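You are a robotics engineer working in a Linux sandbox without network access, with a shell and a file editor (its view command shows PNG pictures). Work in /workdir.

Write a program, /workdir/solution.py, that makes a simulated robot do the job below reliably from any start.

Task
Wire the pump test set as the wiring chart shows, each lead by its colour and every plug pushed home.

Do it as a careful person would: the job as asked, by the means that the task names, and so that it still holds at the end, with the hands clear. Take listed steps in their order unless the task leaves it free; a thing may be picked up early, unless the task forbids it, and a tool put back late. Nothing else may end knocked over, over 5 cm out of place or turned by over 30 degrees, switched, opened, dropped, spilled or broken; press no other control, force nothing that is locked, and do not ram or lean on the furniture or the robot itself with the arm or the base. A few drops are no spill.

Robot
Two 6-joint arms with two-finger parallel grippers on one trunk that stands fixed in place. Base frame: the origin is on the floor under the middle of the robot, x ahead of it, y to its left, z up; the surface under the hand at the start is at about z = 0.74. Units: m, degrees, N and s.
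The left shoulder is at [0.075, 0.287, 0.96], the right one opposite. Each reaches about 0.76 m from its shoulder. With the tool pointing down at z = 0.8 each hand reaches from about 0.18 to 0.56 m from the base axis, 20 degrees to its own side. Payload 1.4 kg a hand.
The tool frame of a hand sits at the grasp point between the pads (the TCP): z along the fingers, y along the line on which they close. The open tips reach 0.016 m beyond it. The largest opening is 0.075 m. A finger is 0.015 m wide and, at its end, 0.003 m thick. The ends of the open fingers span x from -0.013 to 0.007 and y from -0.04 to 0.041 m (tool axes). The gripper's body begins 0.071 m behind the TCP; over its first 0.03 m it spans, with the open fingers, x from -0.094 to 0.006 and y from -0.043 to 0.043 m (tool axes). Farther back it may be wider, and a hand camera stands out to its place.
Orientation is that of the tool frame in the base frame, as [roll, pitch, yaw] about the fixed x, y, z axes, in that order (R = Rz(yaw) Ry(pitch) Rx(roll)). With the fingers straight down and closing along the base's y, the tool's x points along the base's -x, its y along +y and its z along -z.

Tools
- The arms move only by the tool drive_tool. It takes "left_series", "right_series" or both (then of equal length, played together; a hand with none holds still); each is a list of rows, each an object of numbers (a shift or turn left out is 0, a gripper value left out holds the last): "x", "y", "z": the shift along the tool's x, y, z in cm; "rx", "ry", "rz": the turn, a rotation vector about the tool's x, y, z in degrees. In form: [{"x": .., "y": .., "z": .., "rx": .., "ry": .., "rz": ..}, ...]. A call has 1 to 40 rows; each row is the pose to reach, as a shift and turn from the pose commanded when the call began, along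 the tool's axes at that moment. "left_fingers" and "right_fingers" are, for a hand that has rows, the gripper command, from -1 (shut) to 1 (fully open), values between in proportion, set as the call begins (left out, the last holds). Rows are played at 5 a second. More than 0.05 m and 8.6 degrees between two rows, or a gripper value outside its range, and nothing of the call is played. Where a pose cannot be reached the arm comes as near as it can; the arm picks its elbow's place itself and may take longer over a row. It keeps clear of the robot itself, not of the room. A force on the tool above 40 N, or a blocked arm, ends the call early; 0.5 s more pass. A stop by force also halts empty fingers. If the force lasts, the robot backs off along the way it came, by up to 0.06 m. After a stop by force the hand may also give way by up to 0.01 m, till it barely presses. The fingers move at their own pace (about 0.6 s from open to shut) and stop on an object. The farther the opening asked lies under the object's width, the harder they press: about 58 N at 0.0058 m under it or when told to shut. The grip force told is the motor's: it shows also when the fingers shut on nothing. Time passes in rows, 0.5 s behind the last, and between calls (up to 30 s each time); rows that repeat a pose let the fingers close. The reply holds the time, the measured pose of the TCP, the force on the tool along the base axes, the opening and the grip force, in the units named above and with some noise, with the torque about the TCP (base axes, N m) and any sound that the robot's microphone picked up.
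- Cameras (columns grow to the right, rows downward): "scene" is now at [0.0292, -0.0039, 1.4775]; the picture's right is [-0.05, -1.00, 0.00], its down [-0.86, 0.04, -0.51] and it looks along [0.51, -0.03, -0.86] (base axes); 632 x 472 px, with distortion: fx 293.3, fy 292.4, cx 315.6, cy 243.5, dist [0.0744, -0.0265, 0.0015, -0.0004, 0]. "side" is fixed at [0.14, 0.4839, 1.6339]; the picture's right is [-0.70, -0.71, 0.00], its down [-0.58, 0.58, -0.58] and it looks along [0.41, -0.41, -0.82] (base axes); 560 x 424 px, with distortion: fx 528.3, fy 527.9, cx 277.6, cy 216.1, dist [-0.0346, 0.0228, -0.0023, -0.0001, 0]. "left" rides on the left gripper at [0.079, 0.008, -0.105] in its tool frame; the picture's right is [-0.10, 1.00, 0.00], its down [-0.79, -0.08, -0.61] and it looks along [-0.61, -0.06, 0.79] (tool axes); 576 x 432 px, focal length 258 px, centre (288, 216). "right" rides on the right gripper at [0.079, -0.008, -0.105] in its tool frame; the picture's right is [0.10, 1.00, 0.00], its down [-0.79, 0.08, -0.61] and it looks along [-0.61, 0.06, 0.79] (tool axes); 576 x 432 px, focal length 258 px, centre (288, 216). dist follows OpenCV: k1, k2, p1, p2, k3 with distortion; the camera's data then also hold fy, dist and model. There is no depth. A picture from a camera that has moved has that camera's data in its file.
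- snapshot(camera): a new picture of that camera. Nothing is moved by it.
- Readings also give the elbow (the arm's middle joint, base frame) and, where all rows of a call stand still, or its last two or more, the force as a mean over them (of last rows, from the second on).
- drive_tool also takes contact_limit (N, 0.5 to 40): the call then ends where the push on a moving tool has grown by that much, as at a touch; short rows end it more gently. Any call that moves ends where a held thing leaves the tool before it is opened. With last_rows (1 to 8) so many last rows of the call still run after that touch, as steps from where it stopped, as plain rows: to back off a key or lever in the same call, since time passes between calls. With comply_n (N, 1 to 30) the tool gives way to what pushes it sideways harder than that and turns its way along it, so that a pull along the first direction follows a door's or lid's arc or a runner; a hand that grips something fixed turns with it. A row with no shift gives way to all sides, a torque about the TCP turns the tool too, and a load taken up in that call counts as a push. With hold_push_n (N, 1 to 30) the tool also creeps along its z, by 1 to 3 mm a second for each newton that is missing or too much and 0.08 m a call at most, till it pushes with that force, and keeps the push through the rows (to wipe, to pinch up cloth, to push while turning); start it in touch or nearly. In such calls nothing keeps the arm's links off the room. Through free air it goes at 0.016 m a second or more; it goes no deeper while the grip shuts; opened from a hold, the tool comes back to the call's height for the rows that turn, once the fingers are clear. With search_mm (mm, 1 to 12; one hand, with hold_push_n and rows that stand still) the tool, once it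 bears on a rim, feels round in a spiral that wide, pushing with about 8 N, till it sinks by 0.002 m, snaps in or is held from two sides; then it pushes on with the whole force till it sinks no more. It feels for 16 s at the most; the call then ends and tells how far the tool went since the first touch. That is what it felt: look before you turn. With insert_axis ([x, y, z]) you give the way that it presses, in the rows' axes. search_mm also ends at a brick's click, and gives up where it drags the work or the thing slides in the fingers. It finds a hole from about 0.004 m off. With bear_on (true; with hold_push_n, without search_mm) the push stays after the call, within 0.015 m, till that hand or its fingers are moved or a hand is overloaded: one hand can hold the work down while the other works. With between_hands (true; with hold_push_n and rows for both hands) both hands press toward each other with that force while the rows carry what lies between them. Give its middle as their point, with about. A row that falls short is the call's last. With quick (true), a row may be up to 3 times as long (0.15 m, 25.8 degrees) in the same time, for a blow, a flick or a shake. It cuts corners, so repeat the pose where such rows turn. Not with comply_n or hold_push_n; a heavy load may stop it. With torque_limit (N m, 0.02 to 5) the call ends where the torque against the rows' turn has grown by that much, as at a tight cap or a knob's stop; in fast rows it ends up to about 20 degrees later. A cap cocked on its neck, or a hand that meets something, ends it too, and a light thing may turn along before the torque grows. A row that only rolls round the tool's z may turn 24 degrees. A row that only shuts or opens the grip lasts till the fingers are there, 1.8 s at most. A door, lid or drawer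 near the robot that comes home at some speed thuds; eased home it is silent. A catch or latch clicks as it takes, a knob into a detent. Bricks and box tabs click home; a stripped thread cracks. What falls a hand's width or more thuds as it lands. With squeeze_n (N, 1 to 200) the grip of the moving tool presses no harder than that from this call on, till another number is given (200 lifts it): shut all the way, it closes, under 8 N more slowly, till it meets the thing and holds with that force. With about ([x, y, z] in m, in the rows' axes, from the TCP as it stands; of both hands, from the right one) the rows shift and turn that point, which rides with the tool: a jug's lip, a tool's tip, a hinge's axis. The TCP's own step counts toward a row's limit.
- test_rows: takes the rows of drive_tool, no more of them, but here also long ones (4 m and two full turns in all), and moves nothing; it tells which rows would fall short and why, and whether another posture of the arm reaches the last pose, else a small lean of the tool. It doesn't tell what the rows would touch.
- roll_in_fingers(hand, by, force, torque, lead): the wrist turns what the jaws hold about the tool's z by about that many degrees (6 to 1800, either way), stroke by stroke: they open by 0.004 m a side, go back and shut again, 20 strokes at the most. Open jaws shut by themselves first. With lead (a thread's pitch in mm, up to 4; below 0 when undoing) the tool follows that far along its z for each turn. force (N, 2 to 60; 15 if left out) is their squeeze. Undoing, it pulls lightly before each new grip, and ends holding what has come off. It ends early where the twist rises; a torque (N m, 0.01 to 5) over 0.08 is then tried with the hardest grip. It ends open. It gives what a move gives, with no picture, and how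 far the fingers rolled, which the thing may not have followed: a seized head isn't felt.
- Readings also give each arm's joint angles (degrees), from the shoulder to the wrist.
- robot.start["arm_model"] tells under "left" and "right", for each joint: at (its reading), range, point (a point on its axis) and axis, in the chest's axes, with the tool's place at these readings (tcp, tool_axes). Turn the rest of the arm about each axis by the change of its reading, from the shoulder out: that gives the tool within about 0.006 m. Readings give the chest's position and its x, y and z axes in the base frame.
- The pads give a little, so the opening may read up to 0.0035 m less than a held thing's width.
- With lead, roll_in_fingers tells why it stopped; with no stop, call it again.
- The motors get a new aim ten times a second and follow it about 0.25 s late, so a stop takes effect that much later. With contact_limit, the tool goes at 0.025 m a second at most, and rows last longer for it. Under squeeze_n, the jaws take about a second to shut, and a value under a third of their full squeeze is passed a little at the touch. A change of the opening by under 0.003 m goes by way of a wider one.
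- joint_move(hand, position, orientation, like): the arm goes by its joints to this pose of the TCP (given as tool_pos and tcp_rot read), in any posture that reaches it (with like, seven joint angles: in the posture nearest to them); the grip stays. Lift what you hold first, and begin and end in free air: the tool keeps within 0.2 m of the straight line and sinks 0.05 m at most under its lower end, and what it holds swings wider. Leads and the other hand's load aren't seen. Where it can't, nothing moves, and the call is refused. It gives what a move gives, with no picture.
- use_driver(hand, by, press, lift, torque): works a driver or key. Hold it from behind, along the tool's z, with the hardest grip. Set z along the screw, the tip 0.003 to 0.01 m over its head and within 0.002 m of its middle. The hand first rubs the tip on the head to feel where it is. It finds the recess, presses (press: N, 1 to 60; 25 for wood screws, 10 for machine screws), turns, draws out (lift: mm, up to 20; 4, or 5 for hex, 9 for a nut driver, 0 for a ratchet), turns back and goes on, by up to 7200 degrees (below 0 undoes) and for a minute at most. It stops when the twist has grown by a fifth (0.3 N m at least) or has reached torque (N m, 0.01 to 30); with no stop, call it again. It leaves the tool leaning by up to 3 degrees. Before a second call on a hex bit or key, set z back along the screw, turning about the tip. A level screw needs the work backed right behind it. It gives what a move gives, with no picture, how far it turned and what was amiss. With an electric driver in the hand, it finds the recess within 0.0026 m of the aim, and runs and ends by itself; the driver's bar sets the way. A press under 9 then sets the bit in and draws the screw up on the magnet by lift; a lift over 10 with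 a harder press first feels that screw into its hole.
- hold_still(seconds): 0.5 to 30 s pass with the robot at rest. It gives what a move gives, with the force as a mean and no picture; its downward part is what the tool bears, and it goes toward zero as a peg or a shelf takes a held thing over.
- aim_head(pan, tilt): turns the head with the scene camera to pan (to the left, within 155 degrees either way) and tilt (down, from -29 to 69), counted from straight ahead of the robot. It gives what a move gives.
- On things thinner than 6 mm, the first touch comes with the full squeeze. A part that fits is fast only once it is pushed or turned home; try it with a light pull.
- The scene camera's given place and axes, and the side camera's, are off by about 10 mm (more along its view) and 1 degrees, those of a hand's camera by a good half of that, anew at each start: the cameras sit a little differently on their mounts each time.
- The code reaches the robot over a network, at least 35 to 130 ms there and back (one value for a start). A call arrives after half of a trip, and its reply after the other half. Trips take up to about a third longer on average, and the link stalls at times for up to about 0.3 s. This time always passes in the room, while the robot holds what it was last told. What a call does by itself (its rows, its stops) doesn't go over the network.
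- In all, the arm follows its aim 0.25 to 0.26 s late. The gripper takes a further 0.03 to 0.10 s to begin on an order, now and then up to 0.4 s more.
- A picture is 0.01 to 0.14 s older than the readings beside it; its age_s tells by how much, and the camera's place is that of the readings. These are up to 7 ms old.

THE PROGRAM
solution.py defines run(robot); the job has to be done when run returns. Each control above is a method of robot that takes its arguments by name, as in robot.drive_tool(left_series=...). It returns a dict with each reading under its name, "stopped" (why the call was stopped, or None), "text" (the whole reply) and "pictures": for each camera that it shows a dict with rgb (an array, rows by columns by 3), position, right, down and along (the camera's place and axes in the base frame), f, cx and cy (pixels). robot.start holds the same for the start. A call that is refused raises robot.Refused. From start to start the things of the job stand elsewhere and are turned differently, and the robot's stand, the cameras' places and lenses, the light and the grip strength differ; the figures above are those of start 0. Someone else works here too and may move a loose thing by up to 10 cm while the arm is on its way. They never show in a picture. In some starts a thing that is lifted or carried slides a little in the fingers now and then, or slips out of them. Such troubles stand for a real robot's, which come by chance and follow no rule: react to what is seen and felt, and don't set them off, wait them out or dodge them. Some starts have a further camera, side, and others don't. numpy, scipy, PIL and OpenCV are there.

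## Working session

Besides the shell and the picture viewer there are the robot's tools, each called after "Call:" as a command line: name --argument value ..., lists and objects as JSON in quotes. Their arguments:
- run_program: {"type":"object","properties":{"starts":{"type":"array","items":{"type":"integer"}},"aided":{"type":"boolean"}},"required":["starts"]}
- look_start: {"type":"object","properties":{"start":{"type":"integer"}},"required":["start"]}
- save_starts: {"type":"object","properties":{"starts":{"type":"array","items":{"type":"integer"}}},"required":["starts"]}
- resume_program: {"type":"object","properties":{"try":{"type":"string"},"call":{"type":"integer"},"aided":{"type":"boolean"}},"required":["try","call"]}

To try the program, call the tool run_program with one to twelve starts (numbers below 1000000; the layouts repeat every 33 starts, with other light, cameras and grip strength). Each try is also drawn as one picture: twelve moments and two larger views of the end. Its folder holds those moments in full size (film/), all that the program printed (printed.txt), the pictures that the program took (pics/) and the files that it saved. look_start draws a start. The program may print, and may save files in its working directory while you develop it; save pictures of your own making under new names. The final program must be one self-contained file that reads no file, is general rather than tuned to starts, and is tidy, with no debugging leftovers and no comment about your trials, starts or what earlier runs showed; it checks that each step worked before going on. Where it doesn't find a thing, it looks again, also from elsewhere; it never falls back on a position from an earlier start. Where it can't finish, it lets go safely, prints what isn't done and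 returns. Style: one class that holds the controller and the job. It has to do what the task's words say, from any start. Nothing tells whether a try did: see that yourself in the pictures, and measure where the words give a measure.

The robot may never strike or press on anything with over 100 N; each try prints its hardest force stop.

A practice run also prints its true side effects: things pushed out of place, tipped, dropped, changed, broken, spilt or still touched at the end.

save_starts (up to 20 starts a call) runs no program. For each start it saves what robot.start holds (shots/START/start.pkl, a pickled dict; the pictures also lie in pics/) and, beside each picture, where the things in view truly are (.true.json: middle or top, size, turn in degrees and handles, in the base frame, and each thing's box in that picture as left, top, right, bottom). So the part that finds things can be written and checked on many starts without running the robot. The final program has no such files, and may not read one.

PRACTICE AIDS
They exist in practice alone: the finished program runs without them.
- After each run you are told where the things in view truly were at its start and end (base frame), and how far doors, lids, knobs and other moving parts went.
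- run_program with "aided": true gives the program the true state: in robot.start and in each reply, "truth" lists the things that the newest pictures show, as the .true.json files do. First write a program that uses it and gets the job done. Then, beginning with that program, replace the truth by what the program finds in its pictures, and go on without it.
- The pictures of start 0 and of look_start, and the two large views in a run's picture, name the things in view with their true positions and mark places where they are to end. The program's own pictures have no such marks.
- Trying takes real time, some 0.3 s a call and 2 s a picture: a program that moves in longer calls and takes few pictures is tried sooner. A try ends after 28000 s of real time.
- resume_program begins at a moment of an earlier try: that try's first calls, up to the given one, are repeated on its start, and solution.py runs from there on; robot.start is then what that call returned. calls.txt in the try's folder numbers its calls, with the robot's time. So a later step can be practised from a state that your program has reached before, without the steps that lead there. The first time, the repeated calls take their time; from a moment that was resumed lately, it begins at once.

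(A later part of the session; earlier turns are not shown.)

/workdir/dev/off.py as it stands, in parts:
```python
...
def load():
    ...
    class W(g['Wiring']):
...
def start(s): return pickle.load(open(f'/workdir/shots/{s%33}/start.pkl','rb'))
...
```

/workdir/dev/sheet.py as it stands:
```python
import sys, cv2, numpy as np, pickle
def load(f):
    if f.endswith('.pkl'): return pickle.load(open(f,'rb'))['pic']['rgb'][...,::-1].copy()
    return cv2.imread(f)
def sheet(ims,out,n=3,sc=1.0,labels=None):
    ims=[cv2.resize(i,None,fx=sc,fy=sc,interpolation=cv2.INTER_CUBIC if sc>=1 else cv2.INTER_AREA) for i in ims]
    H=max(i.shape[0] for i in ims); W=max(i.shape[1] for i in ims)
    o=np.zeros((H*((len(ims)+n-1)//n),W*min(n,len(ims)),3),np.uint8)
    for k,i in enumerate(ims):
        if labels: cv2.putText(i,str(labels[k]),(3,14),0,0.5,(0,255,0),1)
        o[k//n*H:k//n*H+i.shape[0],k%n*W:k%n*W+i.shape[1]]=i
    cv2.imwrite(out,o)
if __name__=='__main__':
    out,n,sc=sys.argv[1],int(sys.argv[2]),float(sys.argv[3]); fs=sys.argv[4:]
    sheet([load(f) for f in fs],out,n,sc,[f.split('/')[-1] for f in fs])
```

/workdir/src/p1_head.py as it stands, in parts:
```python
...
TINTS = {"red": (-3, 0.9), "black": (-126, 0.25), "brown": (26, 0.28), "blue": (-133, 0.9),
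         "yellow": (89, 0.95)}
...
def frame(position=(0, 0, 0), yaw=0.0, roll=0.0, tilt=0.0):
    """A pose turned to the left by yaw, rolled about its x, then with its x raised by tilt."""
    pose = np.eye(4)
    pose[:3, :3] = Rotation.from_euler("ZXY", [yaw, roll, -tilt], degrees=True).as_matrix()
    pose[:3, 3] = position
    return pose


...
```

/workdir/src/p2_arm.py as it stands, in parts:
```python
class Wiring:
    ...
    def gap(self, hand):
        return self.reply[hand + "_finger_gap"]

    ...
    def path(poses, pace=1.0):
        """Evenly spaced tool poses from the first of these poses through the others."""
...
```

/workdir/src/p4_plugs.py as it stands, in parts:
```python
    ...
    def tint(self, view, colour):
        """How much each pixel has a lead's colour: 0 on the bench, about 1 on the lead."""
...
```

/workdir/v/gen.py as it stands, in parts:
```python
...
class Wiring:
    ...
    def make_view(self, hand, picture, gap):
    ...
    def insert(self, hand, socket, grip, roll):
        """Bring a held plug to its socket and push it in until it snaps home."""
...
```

```bash
cd /workdir; cut -c1-230 runs/018_start0/log.txt
```

```text
 10 t28 boxes [ 0.5066  0.2726  0.0334  0.5102  0.0121  0.014   0.5143 -0.2582  0.0105] [['+', '_'], ['P+', 'P-', 'U', 'V', 'W'], ['V', 'W', 'U']]
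 27 t76 survey 17 red[353.3 279.6 745.5 y88.2 p0.0]1.00 red[347.5 -199.2 745.2 y-91.0 p-0.0]1.00 blue[293.8 221.7 745.9 y89.6 p0.0]1.00 blue[299.5 -256.3 745.8 y-88.8 p-0.0]1.00 yellow[371.1 -317.8 745.9 y-89.2 p-0.0]1.00 yellow[3
 27 t76 WIRE brown [474.2 123.4 746.2 y86.3 p0.0] CONTROLLER U {'hand': 'right', 'direct': np.True_, 'turn': 0, 'tilt': 37, 'lean': -15, 'roll': 0.0, 'cost': 6.0, 'room': 0.015, 'margin': 62.14}
 28 t80      gap 0.0243 0.1
 31 t89      see 31 [474.4 141.1 746.6 y85.0 p0.0] in tool [ 7.7582 44.4268 92.3577] 0.50 sw 0.49
 31 t89   >> Setback: the brown plug is not where it was.
 31 t89   NOT DONE
 34 t98 survey 3 red[353.3 279.6 745.5 y88.2 p0.0]1.00 red[347.5 -199.2 745.2 y-91.0 p-0.0]1.00 blue[293.8 221.7 745.9 y89.6 p0.0]1.00 blue[299.5 -256.3 745.8 y-88.8 p-0.0]1.00 yellow[371.1 -317.8 745.9 y-89.2 p-0.0]1.00 yellow[37
 34 t98 WIRE black [396.5 -168.7 746.1 y-92.3 p-0.0] CONTROLLER P- {'hand': 'left', 'direct': np.True_, 'turn': 0, 'tilt': 37, 'lean': 0, 'roll': 0.0, 'cost': 0.0, 'room': 0.067, 'margin': 58.353}
 35 t99      gap 0.0234 0.1
 37 t103      see 37 [391.9 -185.5 746.0 y-92.8 p-0.0] in tool [  3.1108 -13.8134  81.5682] 0.94 sw -0.38
 39 t105      see 39 [390.6 -195.1 745.7 y-93.6 p-0.0] in tool [-14.2474  -1.6092  48.0245] 0.88 sw 0.47
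 44 t109      see 44 [392.1 -175.4 751.9 y-92.3 p-0.0] in tool [-0.1294 -2.2624 10.3986] 0.76 sw -0.36
 44 t109      landed [22.5 0.7 -0.0 y-1.4 p0.2] tips 0.7455 [-1.6, 3.1, 5.5]
 52 t115      see 52 [393.8 -171.6 751.2 y-93.9 p-0.0] in tool [-14.589   -1.5131  21.8242] 0.70 sw 0.23
 52 t115      landed [4.1 -0.6 0.1 y1.3 p0.5] tips 0.7449 [-5.5, 4.9, 6.1]
 59 t121      settle 6 1.0 [-0.3 -0.1  0.2]
 61 t122      see 61 [394.0 -171.5 751.3 y-92.9 p-0.0] in tool [-17.9187  -0.6307  24.1904] 0.73 sw 0.08
 61 t122      landed [-0.2 -0.6 0.1 y-0.9 p-0.3] tips 0.745 [-3.6, 4.2, 4.6]
 62 t123      gap 0.0115 57.8
 65 t127      see 65 [511.6 12.9 787.5 y0.9 p0.1] in tool [-46.928  -47.2405  73.4867] 1.00 sw -0.02
 66 t127      see 66 [459.9 60.2 811.4 y0.9 p-1.4] in tool [-19.46    -0.1364  23.589 ] 0.25 sw -0.09
 69 t131      see 69 [511.2 12.9 787.0 y0.8 p0.2] in tool [-36.9095 -50.0266  43.0928] 0.98 sw 0.02
 71 t132      see 71 [511.7 13.1 787.1 y0.9 p0.1] in tool [-34.8977 -48.9179  37.0228] 0.98 sw 0.02
 79 t138      settle 8 7.0 [ 0.5 -0.8 -0.4]
 79 t138      depth before -8.6 [-2.2, 1.2, -0.2]
 80 t141      depth felt 6.3 [-2.1, 1.6, 1.0]
 81 t145      depth 12 7.4 [-1.5, 0.9, 0.1]
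 82 t148      !! None snap [0.4, 0.9, 0.4]
 82 t148      depth 20 10.8 [0.4, 0.9, 0.4]
 83 t149      gap 0.0237 0.2
 84 t150   done
 84 t150 WIRE yellow [373.9 167.0 745.7 y89.3 p0.0] CONTROLLER W {'hand': 'right', 'direct': np.True_, 'turn': 0, 'tilt': 37, 'lean': 0, 'roll': 0.0, 'cost': 0.0, 'room': 0.05, 'margin': 63.063}
 87 t159      see 87 [370.4 185.2 746.5 y89.3 p0.0] in tool [20.8046 36.2204 89.4337] 0.82 sw 0.73
 90 t162      see 90 [373.9 195.3 746.3 y92.5 p0.0] in tool [-13.6347  -4.8924  45.6849] 0.59 sw 0.11
 93 t165      see 93 [374.1 172.1 754.7 y89.5 p0.0] in tool [2.1425 3.2682 8.8652] 0.66 sw -0.61
 93 t165      landed [24.4 -1.8 0.3 y2.5 p0.1] tips 0.7486 [-4.3, -3.5, 5.3]
100 t170      settle 6 0.7 [ 0. -0.  0.]
102 t172      see 102 [372.6 176.2 753.9 y89.6 p0.0] in tool [-19.1353   1.6398  24.9318] 0.68 sw -0.02
102 t172      landed [-2.1 -0.4 0.1 y0.1 p0.2] tips 0.7476 [0.8, 0.0, 6.9]
103 t173      gap 0.0117 57.9
106 t178      see 106 [513.2 12.7 788.2 y0.6 p0.1] in tool [-50.146   95.7275  85.1176] 1.00 sw 0.03
107 t178      see 107 [454.1 -83.1 819.1 y0.7 p-0.2] in tool [-19.1381  -0.0819  26.0265] 0.77 sw -0.38
109 t180      see 109 [513.4 12.9 788.4 y0.7 p0.1] in tool [-39.4977  88.5341  47.3305] 0.97 sw 0.06
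113 t183      see 113 [511.8 14.7 788.4 y0.8 p0.2] in tool [-34.2785  92.1838  36.0226] 0.97 sw 0.06
120 t188      settle 7 0.8 [ 0.1 -0.1 -0. ]
120 t188      depth before -4.8 [-0.1, -0.9, -0.7]
121 t192      depth felt 3.2 [2.1, 3.9, 0.8]
122 t195      depth 12 3.1 [1.9, 2.0, -0.1]
127 t199      see 127 [513.7 12.6 788.3 y0.7 p0.1] in tool [-39.3409  89.0138  33.6181] 0.97 sw 0.06
128 t200      depth before -4.3 [-1.8, -0.1, -1.1]
129 t204      depth felt 11.2 [2.6, 2.0, 3.9]
130 t207      depth 12 11.3 [0.7, -0.9, 0.2]
131 t211      depth 20 11.8 [6.9, 3.1, -2.4]
132 t214      depth 26 14.9 [-0.3, 0.3, 0.9]
137 t219      see 137 [513.5 12.7 788.3 y0.7 p0.2] in tool [-31.6223  89.9661  41.3279] 0.96 sw 0.07
137 t219      depth before -3.8 [0.9, 1.5, 0.0]
138 t223      depth felt 1.7 [2.3, 2.2, 0.8]
139 t226      depth 12 11.6 [9.0, 3.7, -2.7]
140 t230      depth 20 15.0 [8.4, 4.0, -4.6]
141 t234      !! None snap [8.2, 4.3, -5.5]
141 t234      depth 26 16.6 [8.2, 4.3, -5.5]
142 t235      gap 0.0238 0.1
143 t236   done
143 t236 WIRE red [347.5 -199.2 745.2 y-91.0 p-0.0] CONTROLLER P+ {'hand': 'left', 'direct': np.True_, 'turn': 0, 'tilt': 37, 'lean': 0, 'roll': 0.0, 'cost': 0.0, 'room': 0.08, 'margin': 61.06}
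146 t244      see 146 [313.3 -215.8 746.1 y-100.4 p-0.0] in tool [ -6.2416 -49.2888  84.1642] 1.00 sw 0.54
146 t244   NOT DONE
146 t244 WIRE blue [293.8 221.7 745.9 y89.6 p0.0] CONTROLLER V {'hand': 'right', 'direct': np.True_, 'turn': 0, 'tilt': 37, 'lean': 0, 'roll': 0.0, 'cost': 0.0, 'room': 0.139, 'margin': 63.452}
149 t255      see 149 [287.7 243.4 746.4 y91.6 p0.0] in tool [23.5139 37.9583 91.7966] 1.00 sw 0.90
152 t258      see 152 [291.9 249.2 748.1 y90.8 p0.0] in tool [-8.4826 -5.2708 43.617 ] 0.85 sw 1.26
160 t264      settle 8 3.3 [ 0.1 -0.2  0. ]
163 t266      see 163 [291.0 228.9 756.6 y91.0 p0.0] in tool [ 1.0559  2.1363 10.0431] 0.92 sw -0.03
163 t266      landed [22.8 -0.8 0.3 y-0.2 p0.8] tips 0.7504 [0.1, -2.3, 6.4]
170 t272      see 170 [291.0 229.1 756.1 y90.9 p0.0] in tool [-15.271   -0.0351  22.6614] 0.99 sw 0.07
170 t272      landed [2.3 1.7 0.1 y0.4 p0.7] tips 0.7497 [0.4, 0.0, 5.8]
171 t274      gap 0.0119 57.7
174 t278      see 174 [512.9 13.3 788.5 y0.4 p0.0] in tool [-55.6222  58.4226  77.9025] 1.00 sw 0.00
175 t278      see 175 [450.0 -45.2 811.3 y1.0 p-1.1] in tool [-17.07    -0.0508  23.0603] 0.58 sw -0.46
178 t281      see 178 [512.4 14.2 788.1 y0.7 p0.2] in tool [-34.5883  49.6429  42.388 ] 0.96 sw 0.07
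180 t282      see 180 [511.8 14.9 788.3 y1.0 p0.1] in tool [-32.6578  49.7354  34.0266] 0.95 sw 0.08
183 t284      depth before -3.7 [1.1, 0.6, -1.8]
184 t288      depth felt 9.4 [5.3, 3.5, -1.2]
185 t291      depth 12 10.5 [2.4, 2.0, 0.2]
186 t295      !! None snap [6.6, 4.4, -1.2]
186 t295      depth 20 15.0 [6.6, 4.4, -1.2]
187 t296      gap 0.0239 0.0
188 t297   done
188 t297 WIRE brown [442.1 -358.5 745.3 y-94.1 p-0.0] MOTOR U {'hand': 'right', 'direct': np.True_, 'turn': 0, 'tilt': 37, 'lean': 0, 'roll': 0.0, 'cost': 0.0, 'room': 0.022, 'margin': 16.486}
190 t301      see 190 [439.7 -361.9 745.1 y-94.2 p-0.0] in tool [10.5322 10.8079 71.9041] 0.80 sw -0.36
192 t302      see 192 [433.4 -332.8 745.8 y-103.5 p-0.0] in tool [14.6119 -6.7328 23.2416] 0.44 sw -0.13
192 t302   >> Setback: the brown plug is not where it was.
193 t303   NOT DONE
194 t304      gap 0.075 0.0
196 t309 survey 3 red[353.3 279.6 745.5 y88.2 p0.0]1.00 red[313.3 -215.8 746.1 y-100.4 p-0.0]1.00 blue[299.5 -256.3 745.8 y-88.8 p-0.0]1.00 yellow[371.1 -317.8 745.9 y-89.2 p-0.0]1.00 black[413.3 308.0 746.0 y87.3 p0.0]0.85 brown[
196 t309 WIRE brown [475.8 124.6 745.9 y85.7 p0.0] CONTROLLER U {'hand': 'left', 'direct': False, 'turn': 0, 'tilt': 10, 'lean': -15, 'roll': 0.0, 'cost': 34.199, 'room': 0.014, 'margin': 6.801}
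199 t315      see 199 [473.0 132.3 745.9 y87.6 p0.0] in tool [-8.6407 22.566  75.1138] 0.59 sw -0.45
201 t317      see 201 [472.2 124.8 746.2 y86.1 p0.0] in tool [-7.8455  6.86   34.0917] 0.63 sw -0.09
206 t321      settle 5 0.5 [-0.1  0.2  0.1]
209 t323      see 209 [468.2 115.0 754.5 y86.5 p0.0] in tool [-9.128   7.0135 12.9521] 0.49 sw -0.76
209 t323   >> Setback: the brown plug is not where it was.
210 t324   NOT DONE
211 t325      gap 0.0748 0.0
213 t328 survey 3 red[353.3 279.6 745.5 y88.2 p0.0]1.00 red[313.3 -215.8 746.1 y-100.4 p-0.0]1.00 blue[299.5 -256.3 745.8 y-88.8 p-0.0]1.00 yellow[371.1 -317.8 745.9 y-89.2 p-0.0]1.00 black[413.3 308.0 746.0 y87.3 p0.0]0.85 brown[
213 t328 WIRE black [413.3 308.0 746.0 y87.3 p0.0] ARRAY _ {'hand': 'left', 'direct': np.True_, 'turn': 0, 'tilt': 37, 'lean': 0, 'roll': 0.0, 'cost': 0.0, 'room': 0.05, 'margin': 14.196}
214 t330      gap 0.0235 0.1
216 t334      see 216 [424.4 335.6 746.9 y62.8 p0.0] in tool [-10.4334 -11.2923  90.6001] 0.82 sw -0.23
216 t334   NOT DONE
216 t334 WIRE yellow [371.1 -317.8 745.9 y-89.2 p-0.0] MOTOR W {'hand': 'right', 'direct': np.True_, 'turn': 0, 'tilt': 37, 'lean': 0, 'roll': 0.0, 'cost': 0.0, 'room': 0.078, 'margin': 11.798}
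217 t336      gap 0.0242 0.0
220 t344      see 220 [367.2 -280.7 746.3 y-77.5 p-0.0] in tool [47.1415 -4.491  53.1425] 0.38 sw -0.01
220 t344   >> Setback: the yellow plug is not where it was.
220 t344   NOT DONE
221 t346      gap 0.075 0.0
223 t350 survey 3 red[353.3 279.6 745.5 y88.2 p0.0]1.00 red[313.3 -215.8 746.1 y-100.4 p-0.0]1.00 blue[299.5 -256.3 745.8 y-88.8 p-0.0]1.00 black[424.4 335.6 746.9 y62.8 p0.0]0.85 brown[444.1 -356.4 745.3 y-93.5 p-0.0]1.00 brown[4
223 t350 WIRE red [313.3 -215.8 746.1 y-100.4 p-0.0] CONTROLLER P+ {'hand': 'left', 'direct': np.True_, 'turn': 0, 'tilt': 37, 'lean': 0, 'roll': 0.0, 'cost': 0.0, 'room': 0.087, 'margin': 59.714}
226 t358      see 226 [314.3 -213.8 746.3 y-99.8 p-0.0] in tool [ 11.2414 -11.0322  74.067 ] 1.00 sw 0.55
228 t360      see 228 [313.4 -217.4 746.7 y-100.2 p-0.0] in tool [-6.2213 -3.8924 43.5257] 0.99 sw 0.59
231 t362      see 231 [315.5 -204.5 752.2 y-100.6 p-0.0] in tool [-6.9083 -0.9852 15.5659] 0.94 sw 0.04
231 t362      landed [14.0 -0.9 0.1 y0.3 p0.1] tips 0.7459 [0.9, 1.2, 4.8]
237 t367      settle 5 0.9 [-0.   0.3 -0.1]
241 t370      see 241 [316.7 -203.9 751.9 y-101.4 p-0.0] in tool [-16.4832  -1.3828  22.9971] 0.88 sw -0.05
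241 t370      landed [1.9 -0.5 0.0 y0.6 p0.6] tips 0.7455 [-1.2, 4.1, 5.3]
242 t371      gap 0.0116 58.1
245 t376      see 245 [511.8 13.9 786.0 y0.9 p-0.2] in tool [-46.5974 -89.0017  80.7898] 1.00 sw -0.02
246 t376      see 246 [451.5 101.9 812.7 y0.7 p-1.0] in tool [-16.6776  -0.0725  23.5638] 0.85 sw -0.61
248 t379      see 248 [511.9 13.0 786.8 y0.8 p0.1] in tool [-34.4791 -89.9663  42.1049] 0.99 sw 0.01
250 t380      see 250 [511.8 13.5 787.1 y0.9 p0.1] in tool [-33.2947 -88.8019  34.9766] 0.98 sw 0.01
258 t386      settle 8 1.6 [ 0.  -0.3 -0. ]
258 t386      depth before -5.1 [-0.1, 0.5, -0.9]
259 t390      depth felt 8.7 [0.3, 0.2, -1.7]
260 t393      depth 12 10.7 [-2.2, -0.5, 0.7]
261 t397      depth 20 10.9 [7.5, -3.9, -4.1]
262 t400      !! None snap [8.1, -2.0, -4.0]
262 t400      depth 26 14.4 [8.1, -2.0, -4.0]
263 t402      gap 0.0239 0.1
264 t403   done
264 t403 WIRE red [353.3 279.6 745.5 y88.2 p0.0] ARRAY + {'hand': 'left', 'direct': np.True_, 'turn': -15, 'tilt': 37, 'lean': 0, 'roll': 0.0, 'cost': 3.75, 'room': 0.109, 'margin': 21.197}
266 t406      see 266 [320.5 324.4 745.3 y119.2 p0.0] in tool [-10.7123  47.9627  97.9083] 1.00 sw -0.06
266 t406   NOT DONE
266 t406 WIRE blue [299.5 -256.3 745.8 y-88.8 p-0.0] MOTOR V {'hand': 'right', 'direct': np.True_, 'turn': 15, 'tilt': 37, 'lean': 0, 'roll': 0.0, 'cost': 4.843, 'room': 0.161, 'margin': 8.907}
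267 t408      gap 0.0236 0.0
270 t415      see 270 [337.7 -277.2 746.3 y-98.8 p-0.0] in tool [-9.1727 22.9426 95.9179] 0.01 sw 0.00
270 t415   >> Setback: the blue plug is not where it was.
270 t415   NOT DONE
271 t417      gap 0.0749 0.1
280 t428      gap 0.0745 0.1
289 t441 survey 19 red[320.5 324.4 745.3 y119.2 p0.0]1.00 black[424.4 335.6 746.9 y62.8 p0.0]0.85 brown[444.1 -356.4 745.3 y-93.5 p-0.0]1.00 brown[474.8 123.1 745.6 y86.5 p0.0]0.93 yellow[388.6 -418.7 745.7 y-88.8 p-0.0]1.00
289 t441 WIRE brown [444.1 -356.4 745.3 y-93.5 p-0.0] MOTOR U {'hand': 'right', 'direct': np.True_, 'turn': 0, 'tilt': 37, 'lean': 0, 'roll': 0.0, 'cost': 0.0, 'room': 0.021, 'margin': 16.731}
290 t442      gap 0.0239 0.0
293 t449      see 293 [439.3 -360.2 745.4 y-94.1 p-0.0] in tool [19.232  -1.0488 76.2436] 0.94 sw -0.31
295 t451      see 295 [433.7 -335.0 746.3 y-102.7 p-0.0] in tool [ 12.2392 -10.7878  26.2022] 0.44 sw -0.07
295 t451   >> Setback: the brown plug is not where it was.
296 t452   NOT DONE
297 t454      gap 0.0751 0.1
314 t478 survey 18 red[320.5 324.4 745.3 y119.2 p0.0]1.00 black[424.4 335.6 746.9 y62.8 p0.0]0.85 yellow[388.6 -418.7 745.7 y-88.8 p-0.0]1.00 brown[444.2 -356.1 745.3 y-93.5 p-0.0]1.00 brown[474.8 123.1 745.6 y86.5 p0.0]0.93
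314 t478 WIRE black [424.4 335.6 746.9 y62.8 p0.0] ARRAY _ {'hand': 'left', 'direct': np.True_, 'turn': 0, 'tilt': 37, 'lean': 0, 'roll': 0.0, 'cost': 0.0, 'room': 0.049, 'margin': 49.166}
315 t479      gap 0.0246 0.0
317 t483      see 317 [442.2 372.8 745.8 y55.7 p0.0] in tool [-11.5842   2.6369  96.4445] 0.92 sw -0.61
317 t483   NOT DONE
318 t484      gap 0.075 0.1
335 t508 survey 18 red[320.5 324.4 745.3 y119.2 p0.0]1.00 black[442.2 372.8 745.8 y55.7 p0.0]0.85 yellow[388.6 -418.7 745.7 y-88.8 p-0.0]1.00 brown[444.2 -356.1 745.3 y-93.5 p-0.0]1.00 brown[474.8 123.1 745.6 y86.5 p0.0]0.93 blue[
335 t508 WIRE yellow [388.6 -418.7 745.7 y-88.8 p-0.0] MOTOR W {'hand': 'right', 'direct': np.True_, 'turn': 0, 'tilt': 37, 'lean': 0, 'roll': 0.0, 'cost': 0.0, 'room': 0.085, 'margin': 34.878}
336 t509      gap 0.0233 0.2
338 t513      see 338 [384.4 -421.8 745.8 y-89.6 p-0.0] in tool [14.8512  5.6943 77.4165] 1.00 sw 0.14
340 t515      see 340 [385.2 -424.4 745.5 y-88.6 p-0.0] in tool [-9.5447  0.3871 44.7086] 0.97 sw -0.16
343 t517      see 343 [384.2 -422.0 748.2 y-89.0 p-0.0] in tool [-15.7241  -0.9583  22.4402] 0.75 sw -0.10
343 t517      landed [3.8 1.5 -0.0 y0.3 p0.3] tips 0.7418 [-3.0, 1.3, 7.0]
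349 t522      see 349 [385.3 -420.4 748.2 y-88.1 p-0.0] in tool [-17.2977  -0.9811  23.7412] 0.85 sw 0.03
349 t522      landed [1.6 1.9 0.2 y-0.7 p-0.0] tips 0.7419 [0.3, 0.3, 6.0]
350 t523      gap 0.0117 58.1
353 t527      see 353 [515.3 -256.7 785.3 y0.8 p0.1] in tool [-30.3493   6.5568  80.2728] 1.00 sw 0.08
354 t527      see 354 [469.8 -262.7 821.5 y-0.3 p1.7] in tool [-17.7201   0.0018  23.454 ] 0.83 sw -0.52
356 t530      see 356 [515.5 -256.4 785.6 y1.0 p0.5] in tool [-38.0106  -0.4205  42.8444] 0.98 sw 0.13
359 t531      see 359 [515.9 -257.8 786.0 y0.9 p0.6] in tool [-33.7287  -2.5697  34.1563] 0.97 sw 0.13
367 t538      settle 8 0.8 [ 0.  -0.2 -0. ]
367 t538      depth before -3.9 [0.8, 0.1, -0.2]
368 t541      depth felt 1.1 [2.0, -0.4, 0.5]
369 t545      depth 12 10.1 [0.0, 0.1, 0.2]
370 t548      depth 20 11.1 [8.1, 1.0, -7.2]
```

View /workdir/runs/018_start0/film.png

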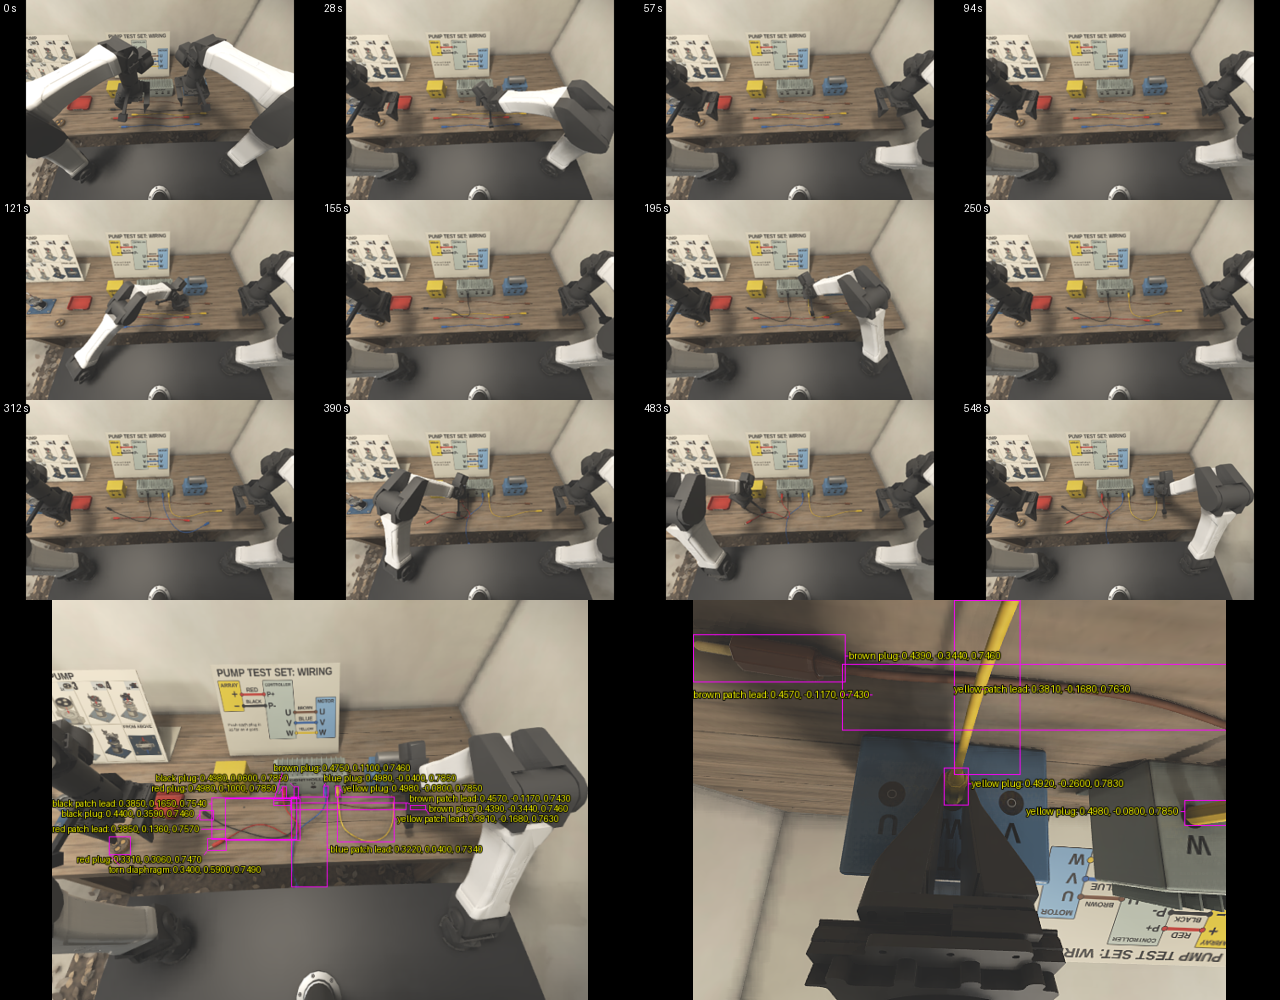

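```bash
cd /workdir; ls runs/018_start0/film; python3 - <<'E'
import sys,glob; sys.path.insert(0,'dev')
from sheet import *
fs=sorted(glob.glob('runs/018_start0/film/*'))
ims=[cv2.imread(f) for f in fs]; print([i.shape for i in ims])
sheet([i[170:340,130:500] for i in ims[3:12]],'v/a.png',3,1.7,[f.split('/')[-1] for f in fs[3:12]])
E
```

```text
00_0s.png
01_28s.png
02_57s.png
03_94s.png
04_121s.png
05_155s.png
06_195s.png
07_250s.png
08_312s.png
09_390s.png
10_483s.png
11_548s.png
[(400, 640, 3), (400, 640, 3), (400, 640, 3), (400, 640, 3), (400, 640, 3), (400, 640, 3), (400, 640, 3), (400, 640, 3), (400, 640, 3), (400, 640, 3), (400, 640, 3), (400, 640, 3)]
```

```bash
cd /workdir; python3 - <<'E'
import sys,glob; sys.path.insert(0,'dev')
from sheet import *
fs=sorted(glob.glob('runs/018_start0/film/*'))
ims=[cv2.imread(f) for f in fs]
sheet([ims[k][150:290,190:490] for k in (3,5,7,8,10,11)],'v/a.png',2,3,[fs[k].split('/')[-1] for k in (3,5,7,8,10,11)])
E
```

```text
(no output)
```

View /workdir/v/a.png

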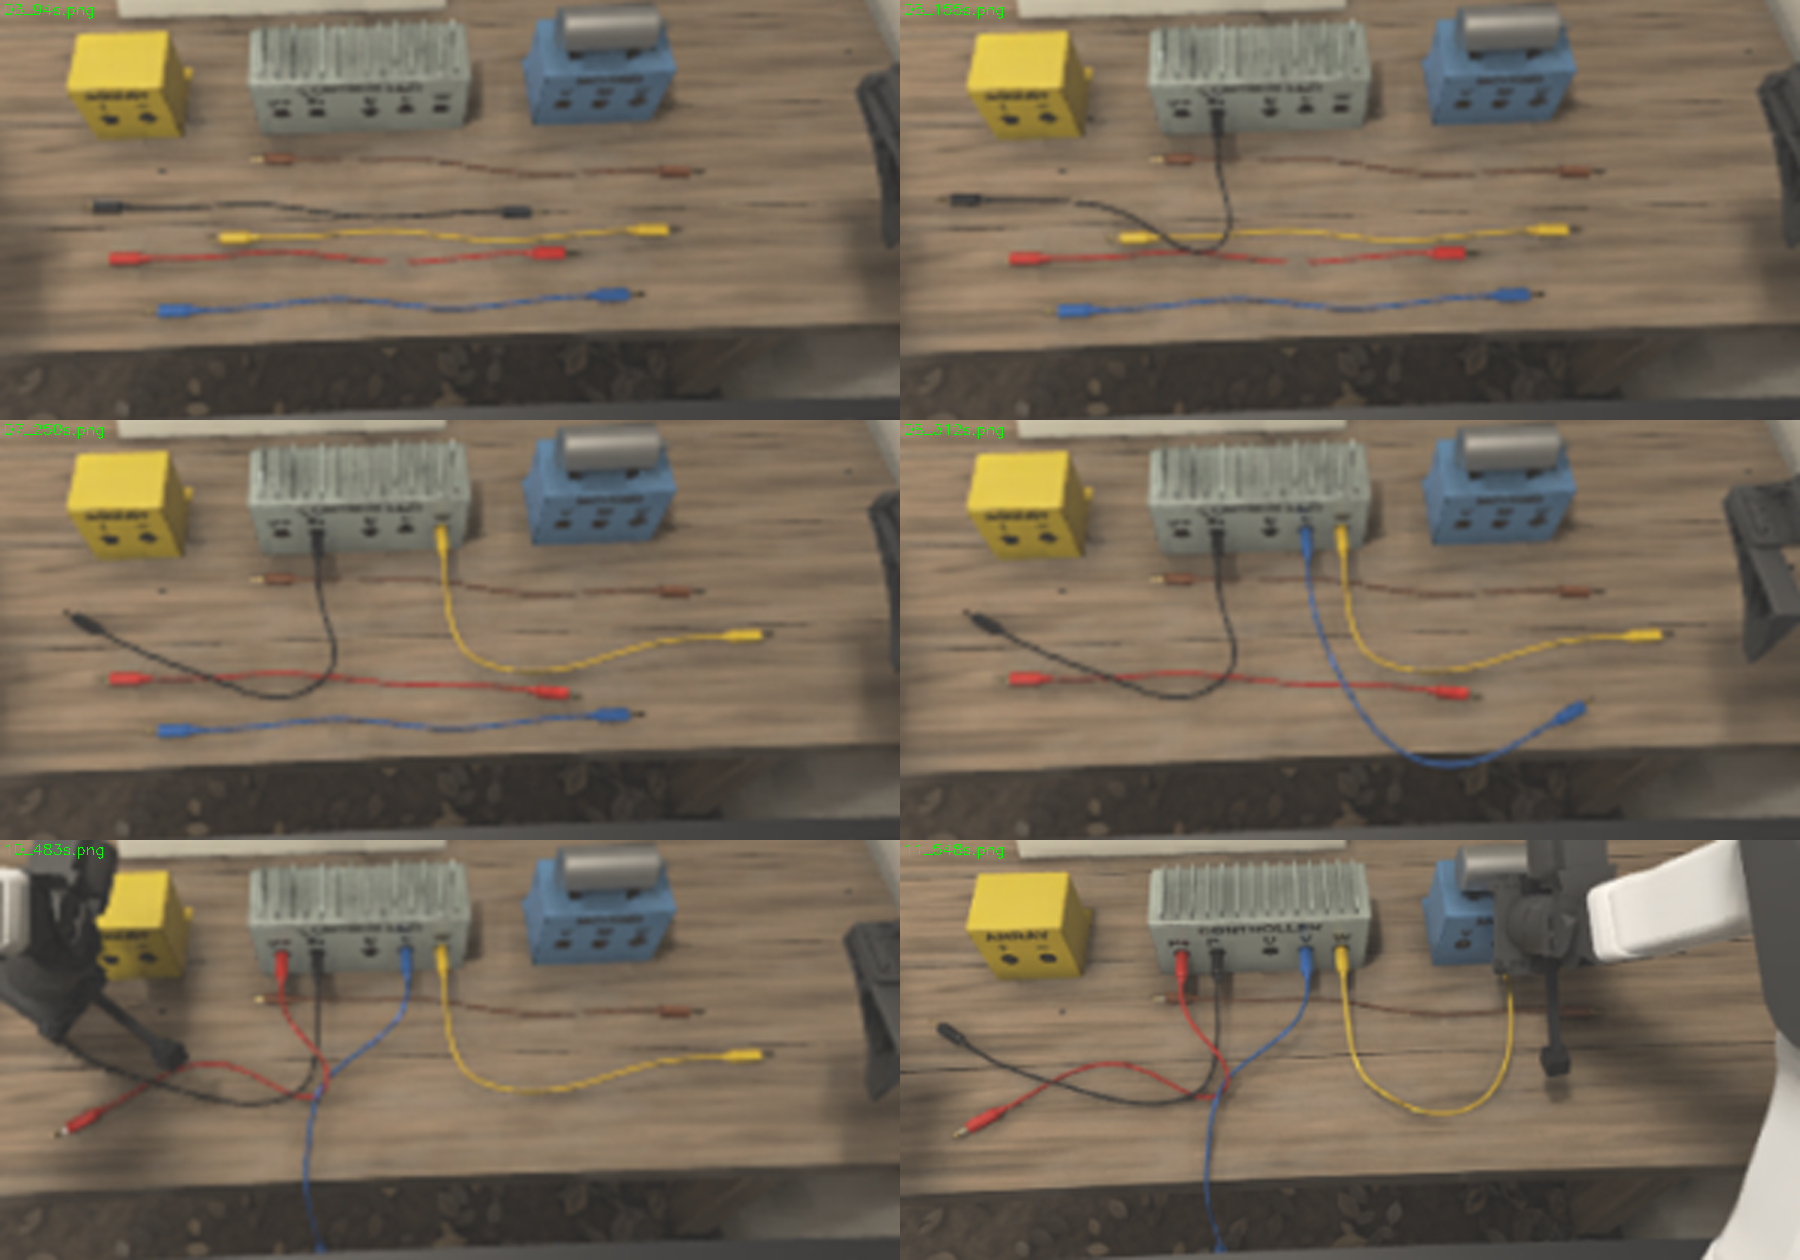

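```bash
cd /workdir/runs/018_start0; sed -n 72,80p calls.txt | cut -c1-420; python3 ../../dev/sheet.py ../../v/a.png 7 0.9 o031.jpg o190.jpg o192.jpg o199.jpg o201.jpg o209.jpg o295.jpg o037.jpg o039.jpg o044.jpg o061.jpg o066.jpg o087.jpg o090.jpg o093.jpg o102.jpg o107.jpg o170.jpg o175.jpg o246.jpg o354.jpg o071.jpg o113.jpg o359.jpg
```

```text
72 132.5 s drive_tool
73 133.2 s drive_tool
74 134.0 s drive_tool
75 134.7 s drive_tool
76 135.5 s drive_tool
77 136.2 s drive_tool
78 137.0 s drive_tool
79 137.8 s drive_tool
80 141.2 s drive_tool
```

View /workdir/v/a.png

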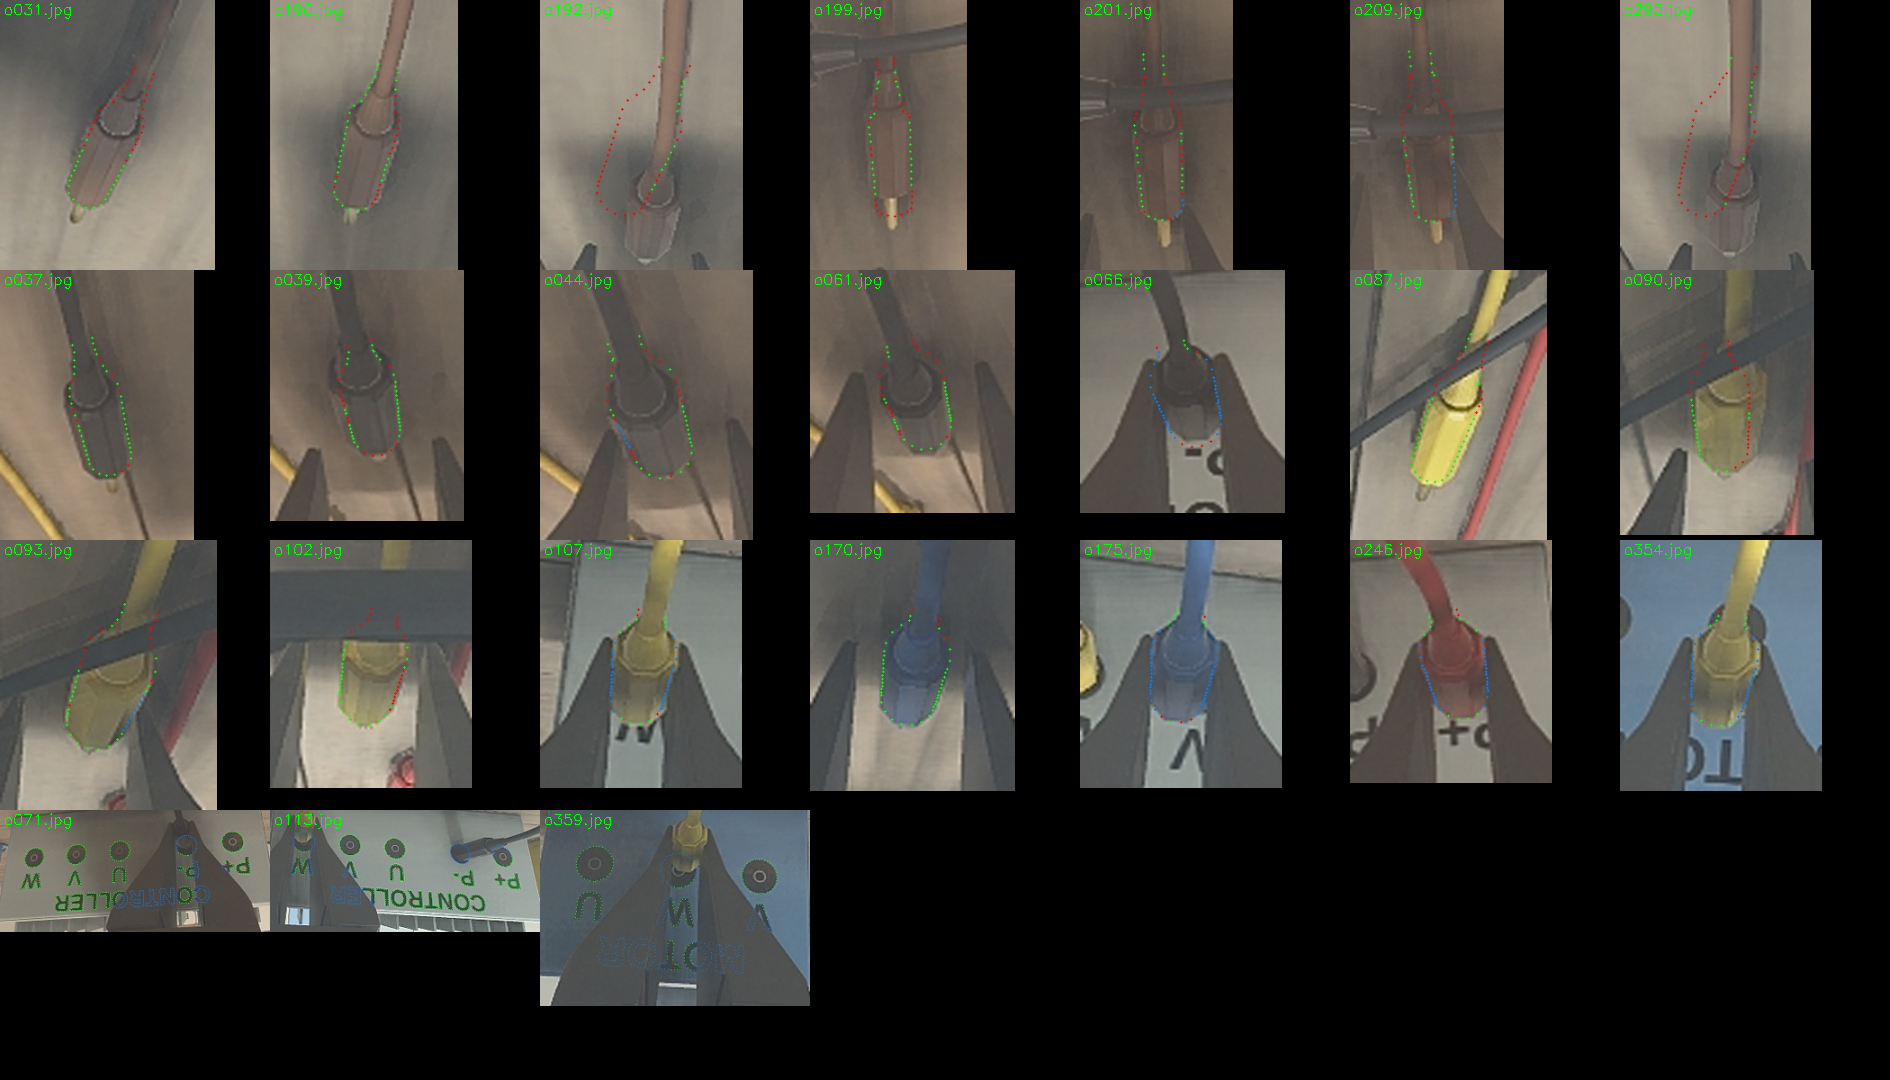

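```bash
cd /workdir; ls runs/018_start0/pics | sed -n 9,16p; cat >> dev/off.py <<'E'
def runview(w,run,n):
    d=pickle.load(open(f'/workdir/runs/{run}/m{n:03d}.pickle','rb')); h=d['hand']; w.reply=d['read']; w.state=d['state']; w.arms[h].mount=d['mount']
    pic=dict(d['pic'],rgb=cv2.imread(f'/workdir/runs/{run}/pics/{n:03d}_{h}.png')[...,::-1].copy())
    v=w.make_view(h,pic,w.gap(h)); v.truth=d['truth']; v.stage=d['stage']; return v
E
cat > dev/v3.py <<'E'
import sys; sys.path.insert(0,'dev')
from off import *
globals().update(load())
w=W(start(0)); ims=[]
for n in (31,190,192,199,209,295,39,44,61,90):
    v=runview(w,'018_start0',n); sl=(slice(50,250),slice(230,350))
    g=lambda x:cv2.cvtColor(np.clip(x*255,0,255).astype(np.uint8),cv2.COLOR_GRAY2BGR)[sl]
    t=w.tint(v,v.stage); a,st=TINTS[v.stage]; ax=frame(yaw=a)[:2,:2]/st
    al,ac=np.moveaxis((v.chroma-v.wood)@ax,2,0)
    ims.append(np.hstack([np.clip((v.rgb[...,::-1]/255)**.7*270,0,255).astype(np.uint8)[sl],g(t*.75),g(al/3+.4),g(ac/3+.5)]))
sheet(ims,'v/a.png',3,1.3)
E
python3 dev/v3.py
```

```text
004_left.json
004_left.png
006_left.json
006_left.png
011_right.json
011_right.png
014_right.json
014_right.png[ WARN:0@0.628] global loadsave.cpp:275 findDecoder imread_('/workdir/runs/018_start0/pics/031_right.png'): can't open/read file: check file path/integrity
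Traceback (most recent call last):
  File "/workdir/dev/v3.py", line 6, in <module>
    v=runview(w,'018_start0',n); sl=(slice(50,250),slice(230,350))
  File "/workdir/dev/off.py", line 29, in runview
    pic=dict(d['pic'],rgb=cv2.imread(f'/workdir/runs/{run}/pics/{n:03d}_{h}.png')[...,::-1].copy())
                          ~~~~~~~~~~~~~~~~~~~~~~~~~~~~~~~~~~~~~~~~~~~~~~~~~~~~~~~^^^^^^^^^^
TypeError: 'NoneType' object is not subscriptable
```

```bash
cd /workdir; ls runs/018_start0/pics | grep png | tr '\n' ' '; echo; ls runs/018_start0 | grep pickle | tr '\n' ' '; head -12 runs/018_start0/calls.txt
```

```text
000_left.png 000_right.png 000_scene.png 000_side.png 004_left.png 006_left.png 011_right.png 014_right.png 016_right.png 019_right.png 022_right.png 025_right.png 029_left.png 032_left.png 034_left.png 037_left.png 042_right.png 046_left.png 050_left.png 052_left.png 058_left.png 067_left.png 077_left.png 082_left.png 083_left.png 086_left.png 088_left.png 107_right.png 110_right.png 114_right.png 123_right.png 128_right.png 129_right.png 131_right.png 136_right.png 151_right.png 163_right.png 173_left.png 177_right.png 180_right.png 192_right.png 199_right.png 203_right.png 204_right.png 208_right.png 210_right.png 221_right.png 223_right.png 227_right.png 231_left.png 233_left.png 241_left.png 246_left.png 249_left.png 253_right.png 257_right.png 260_left.png 262_left.png 265_left.png 276_left.png 280_left.png 281_left.png 283_left.png 285_left.png 302_left.png 307_right.png 310_right.png 312_right.png 314_right.png 316_right.png 321_left.png 323_left.png 325_left.png 327_left.png 331_right.png 333_right.png 338_right.png 340_right.png 342_right.png 344_right.png 347_left.png 349_left.png 351_left.png 353_left.png 357_left.png 360_left.png 362_left.png 364_left.png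 366_left.png 369_right.png 371_right.png 373_right.png 375_right.png 379_right.png 381_right.png 384_right.png 390_right.png 394_right.png 395_right.png 397_right.png 400_right.png 414_scene.png 
m003.pickle m005.pickle m008.pickle m010.pickle m012.pickle m014.pickle m016.pickle m018.pickle m021.pickle m023.pickle m025.pickle m027.pickle m031.pickle m034.pickle m037.pickle m039.pickle m044.pickle m052.pickle m061.pickle m065.pickle m066.pickle m069.pickle m071.pickle m087.pickle m090.pickle m093.pickle m102.pickle m106.pickle m107.pickle m109.pickle m113.pickle m127.pickle m137.pickle m146.pickle m149.pickle m152.pickle m163.pickle m170.pickle m174.pickle m175.pickle m178.pickle m180.pickle m190.pickle m192.pickle m196.pickle m199.pickle m201.pickle m209.pickle m213.pickle m216.pickle m220.pickle m223.pickle m226.pickle m228.pickle m231.pickle m241.pickle m245.pickle m246.pickle m248.pickle m250.pickle m266.pickle m270.pickle m273.pickle m275.pickle m277.pickle m279.pickle m283.pickle m285.pickle m287.pickle m289.pickle m293.pickle m295.pickle m299.pickle m301.pickle m303.pickle m305.pickle m308.pickle m310.pickle m312.pickle m314.pickle m317.pickle m320.pickle m322.pickle m324.pickle m326.pickle m329.pickle m331.pickle m333.pickle m335.pickle m338.pickle m340.pickle m343.pickle m349.pickle m353.pickle m354.pickle m356.pickle m359.pickle 1 2.8 s drive_tool
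2 5.2 s drive_tool
3 5.2 s snapshot
4 10.2 s drive_tool
5 10.2 s snapshot
6 17.7 s drive_tool
7 19.8 s drive_tool
8 19.8 s snapshot
9 28.0 s drive_tool
10 28.0 s snapshot
11 32.7 s drive_tool
12 32.7 s snapshot
```

```bash
cd /workdir; python3 - <<'E'
s=open('dev/off.py').read()
s=s.replace("""    pic=dict(d['pic'],rgb=cv2.imread(f'/workdir/runs/{run}/pics/{n:03d}_{h}.png')[...,::-1].copy())
""","""    ms=sorted(glob.glob(f'/workdir/runs/{run}/m*.pickle'),key=lambda f:int(os.path.basename(f)[1:-7])); k=[int(os.path.basename(f)[1:-7]) for f in ms].index(n)
    ps=sorted([f for f in glob.glob(f'/workdir/runs/{run}/pics/*.png') if re.search(r'/0*[1-9]\\d*_(left|right)',f)],key=lambda f:int(os.path.basename(f).split('_')[0]))
    assert h in ps[k]; pic=dict(d['pic'],rgb=cv2.imread(ps[k])[...,::-1].copy())
""")
open('dev/off.py','w').write(s)
E
python3 dev/v3.py
```

```text
(no output)
```

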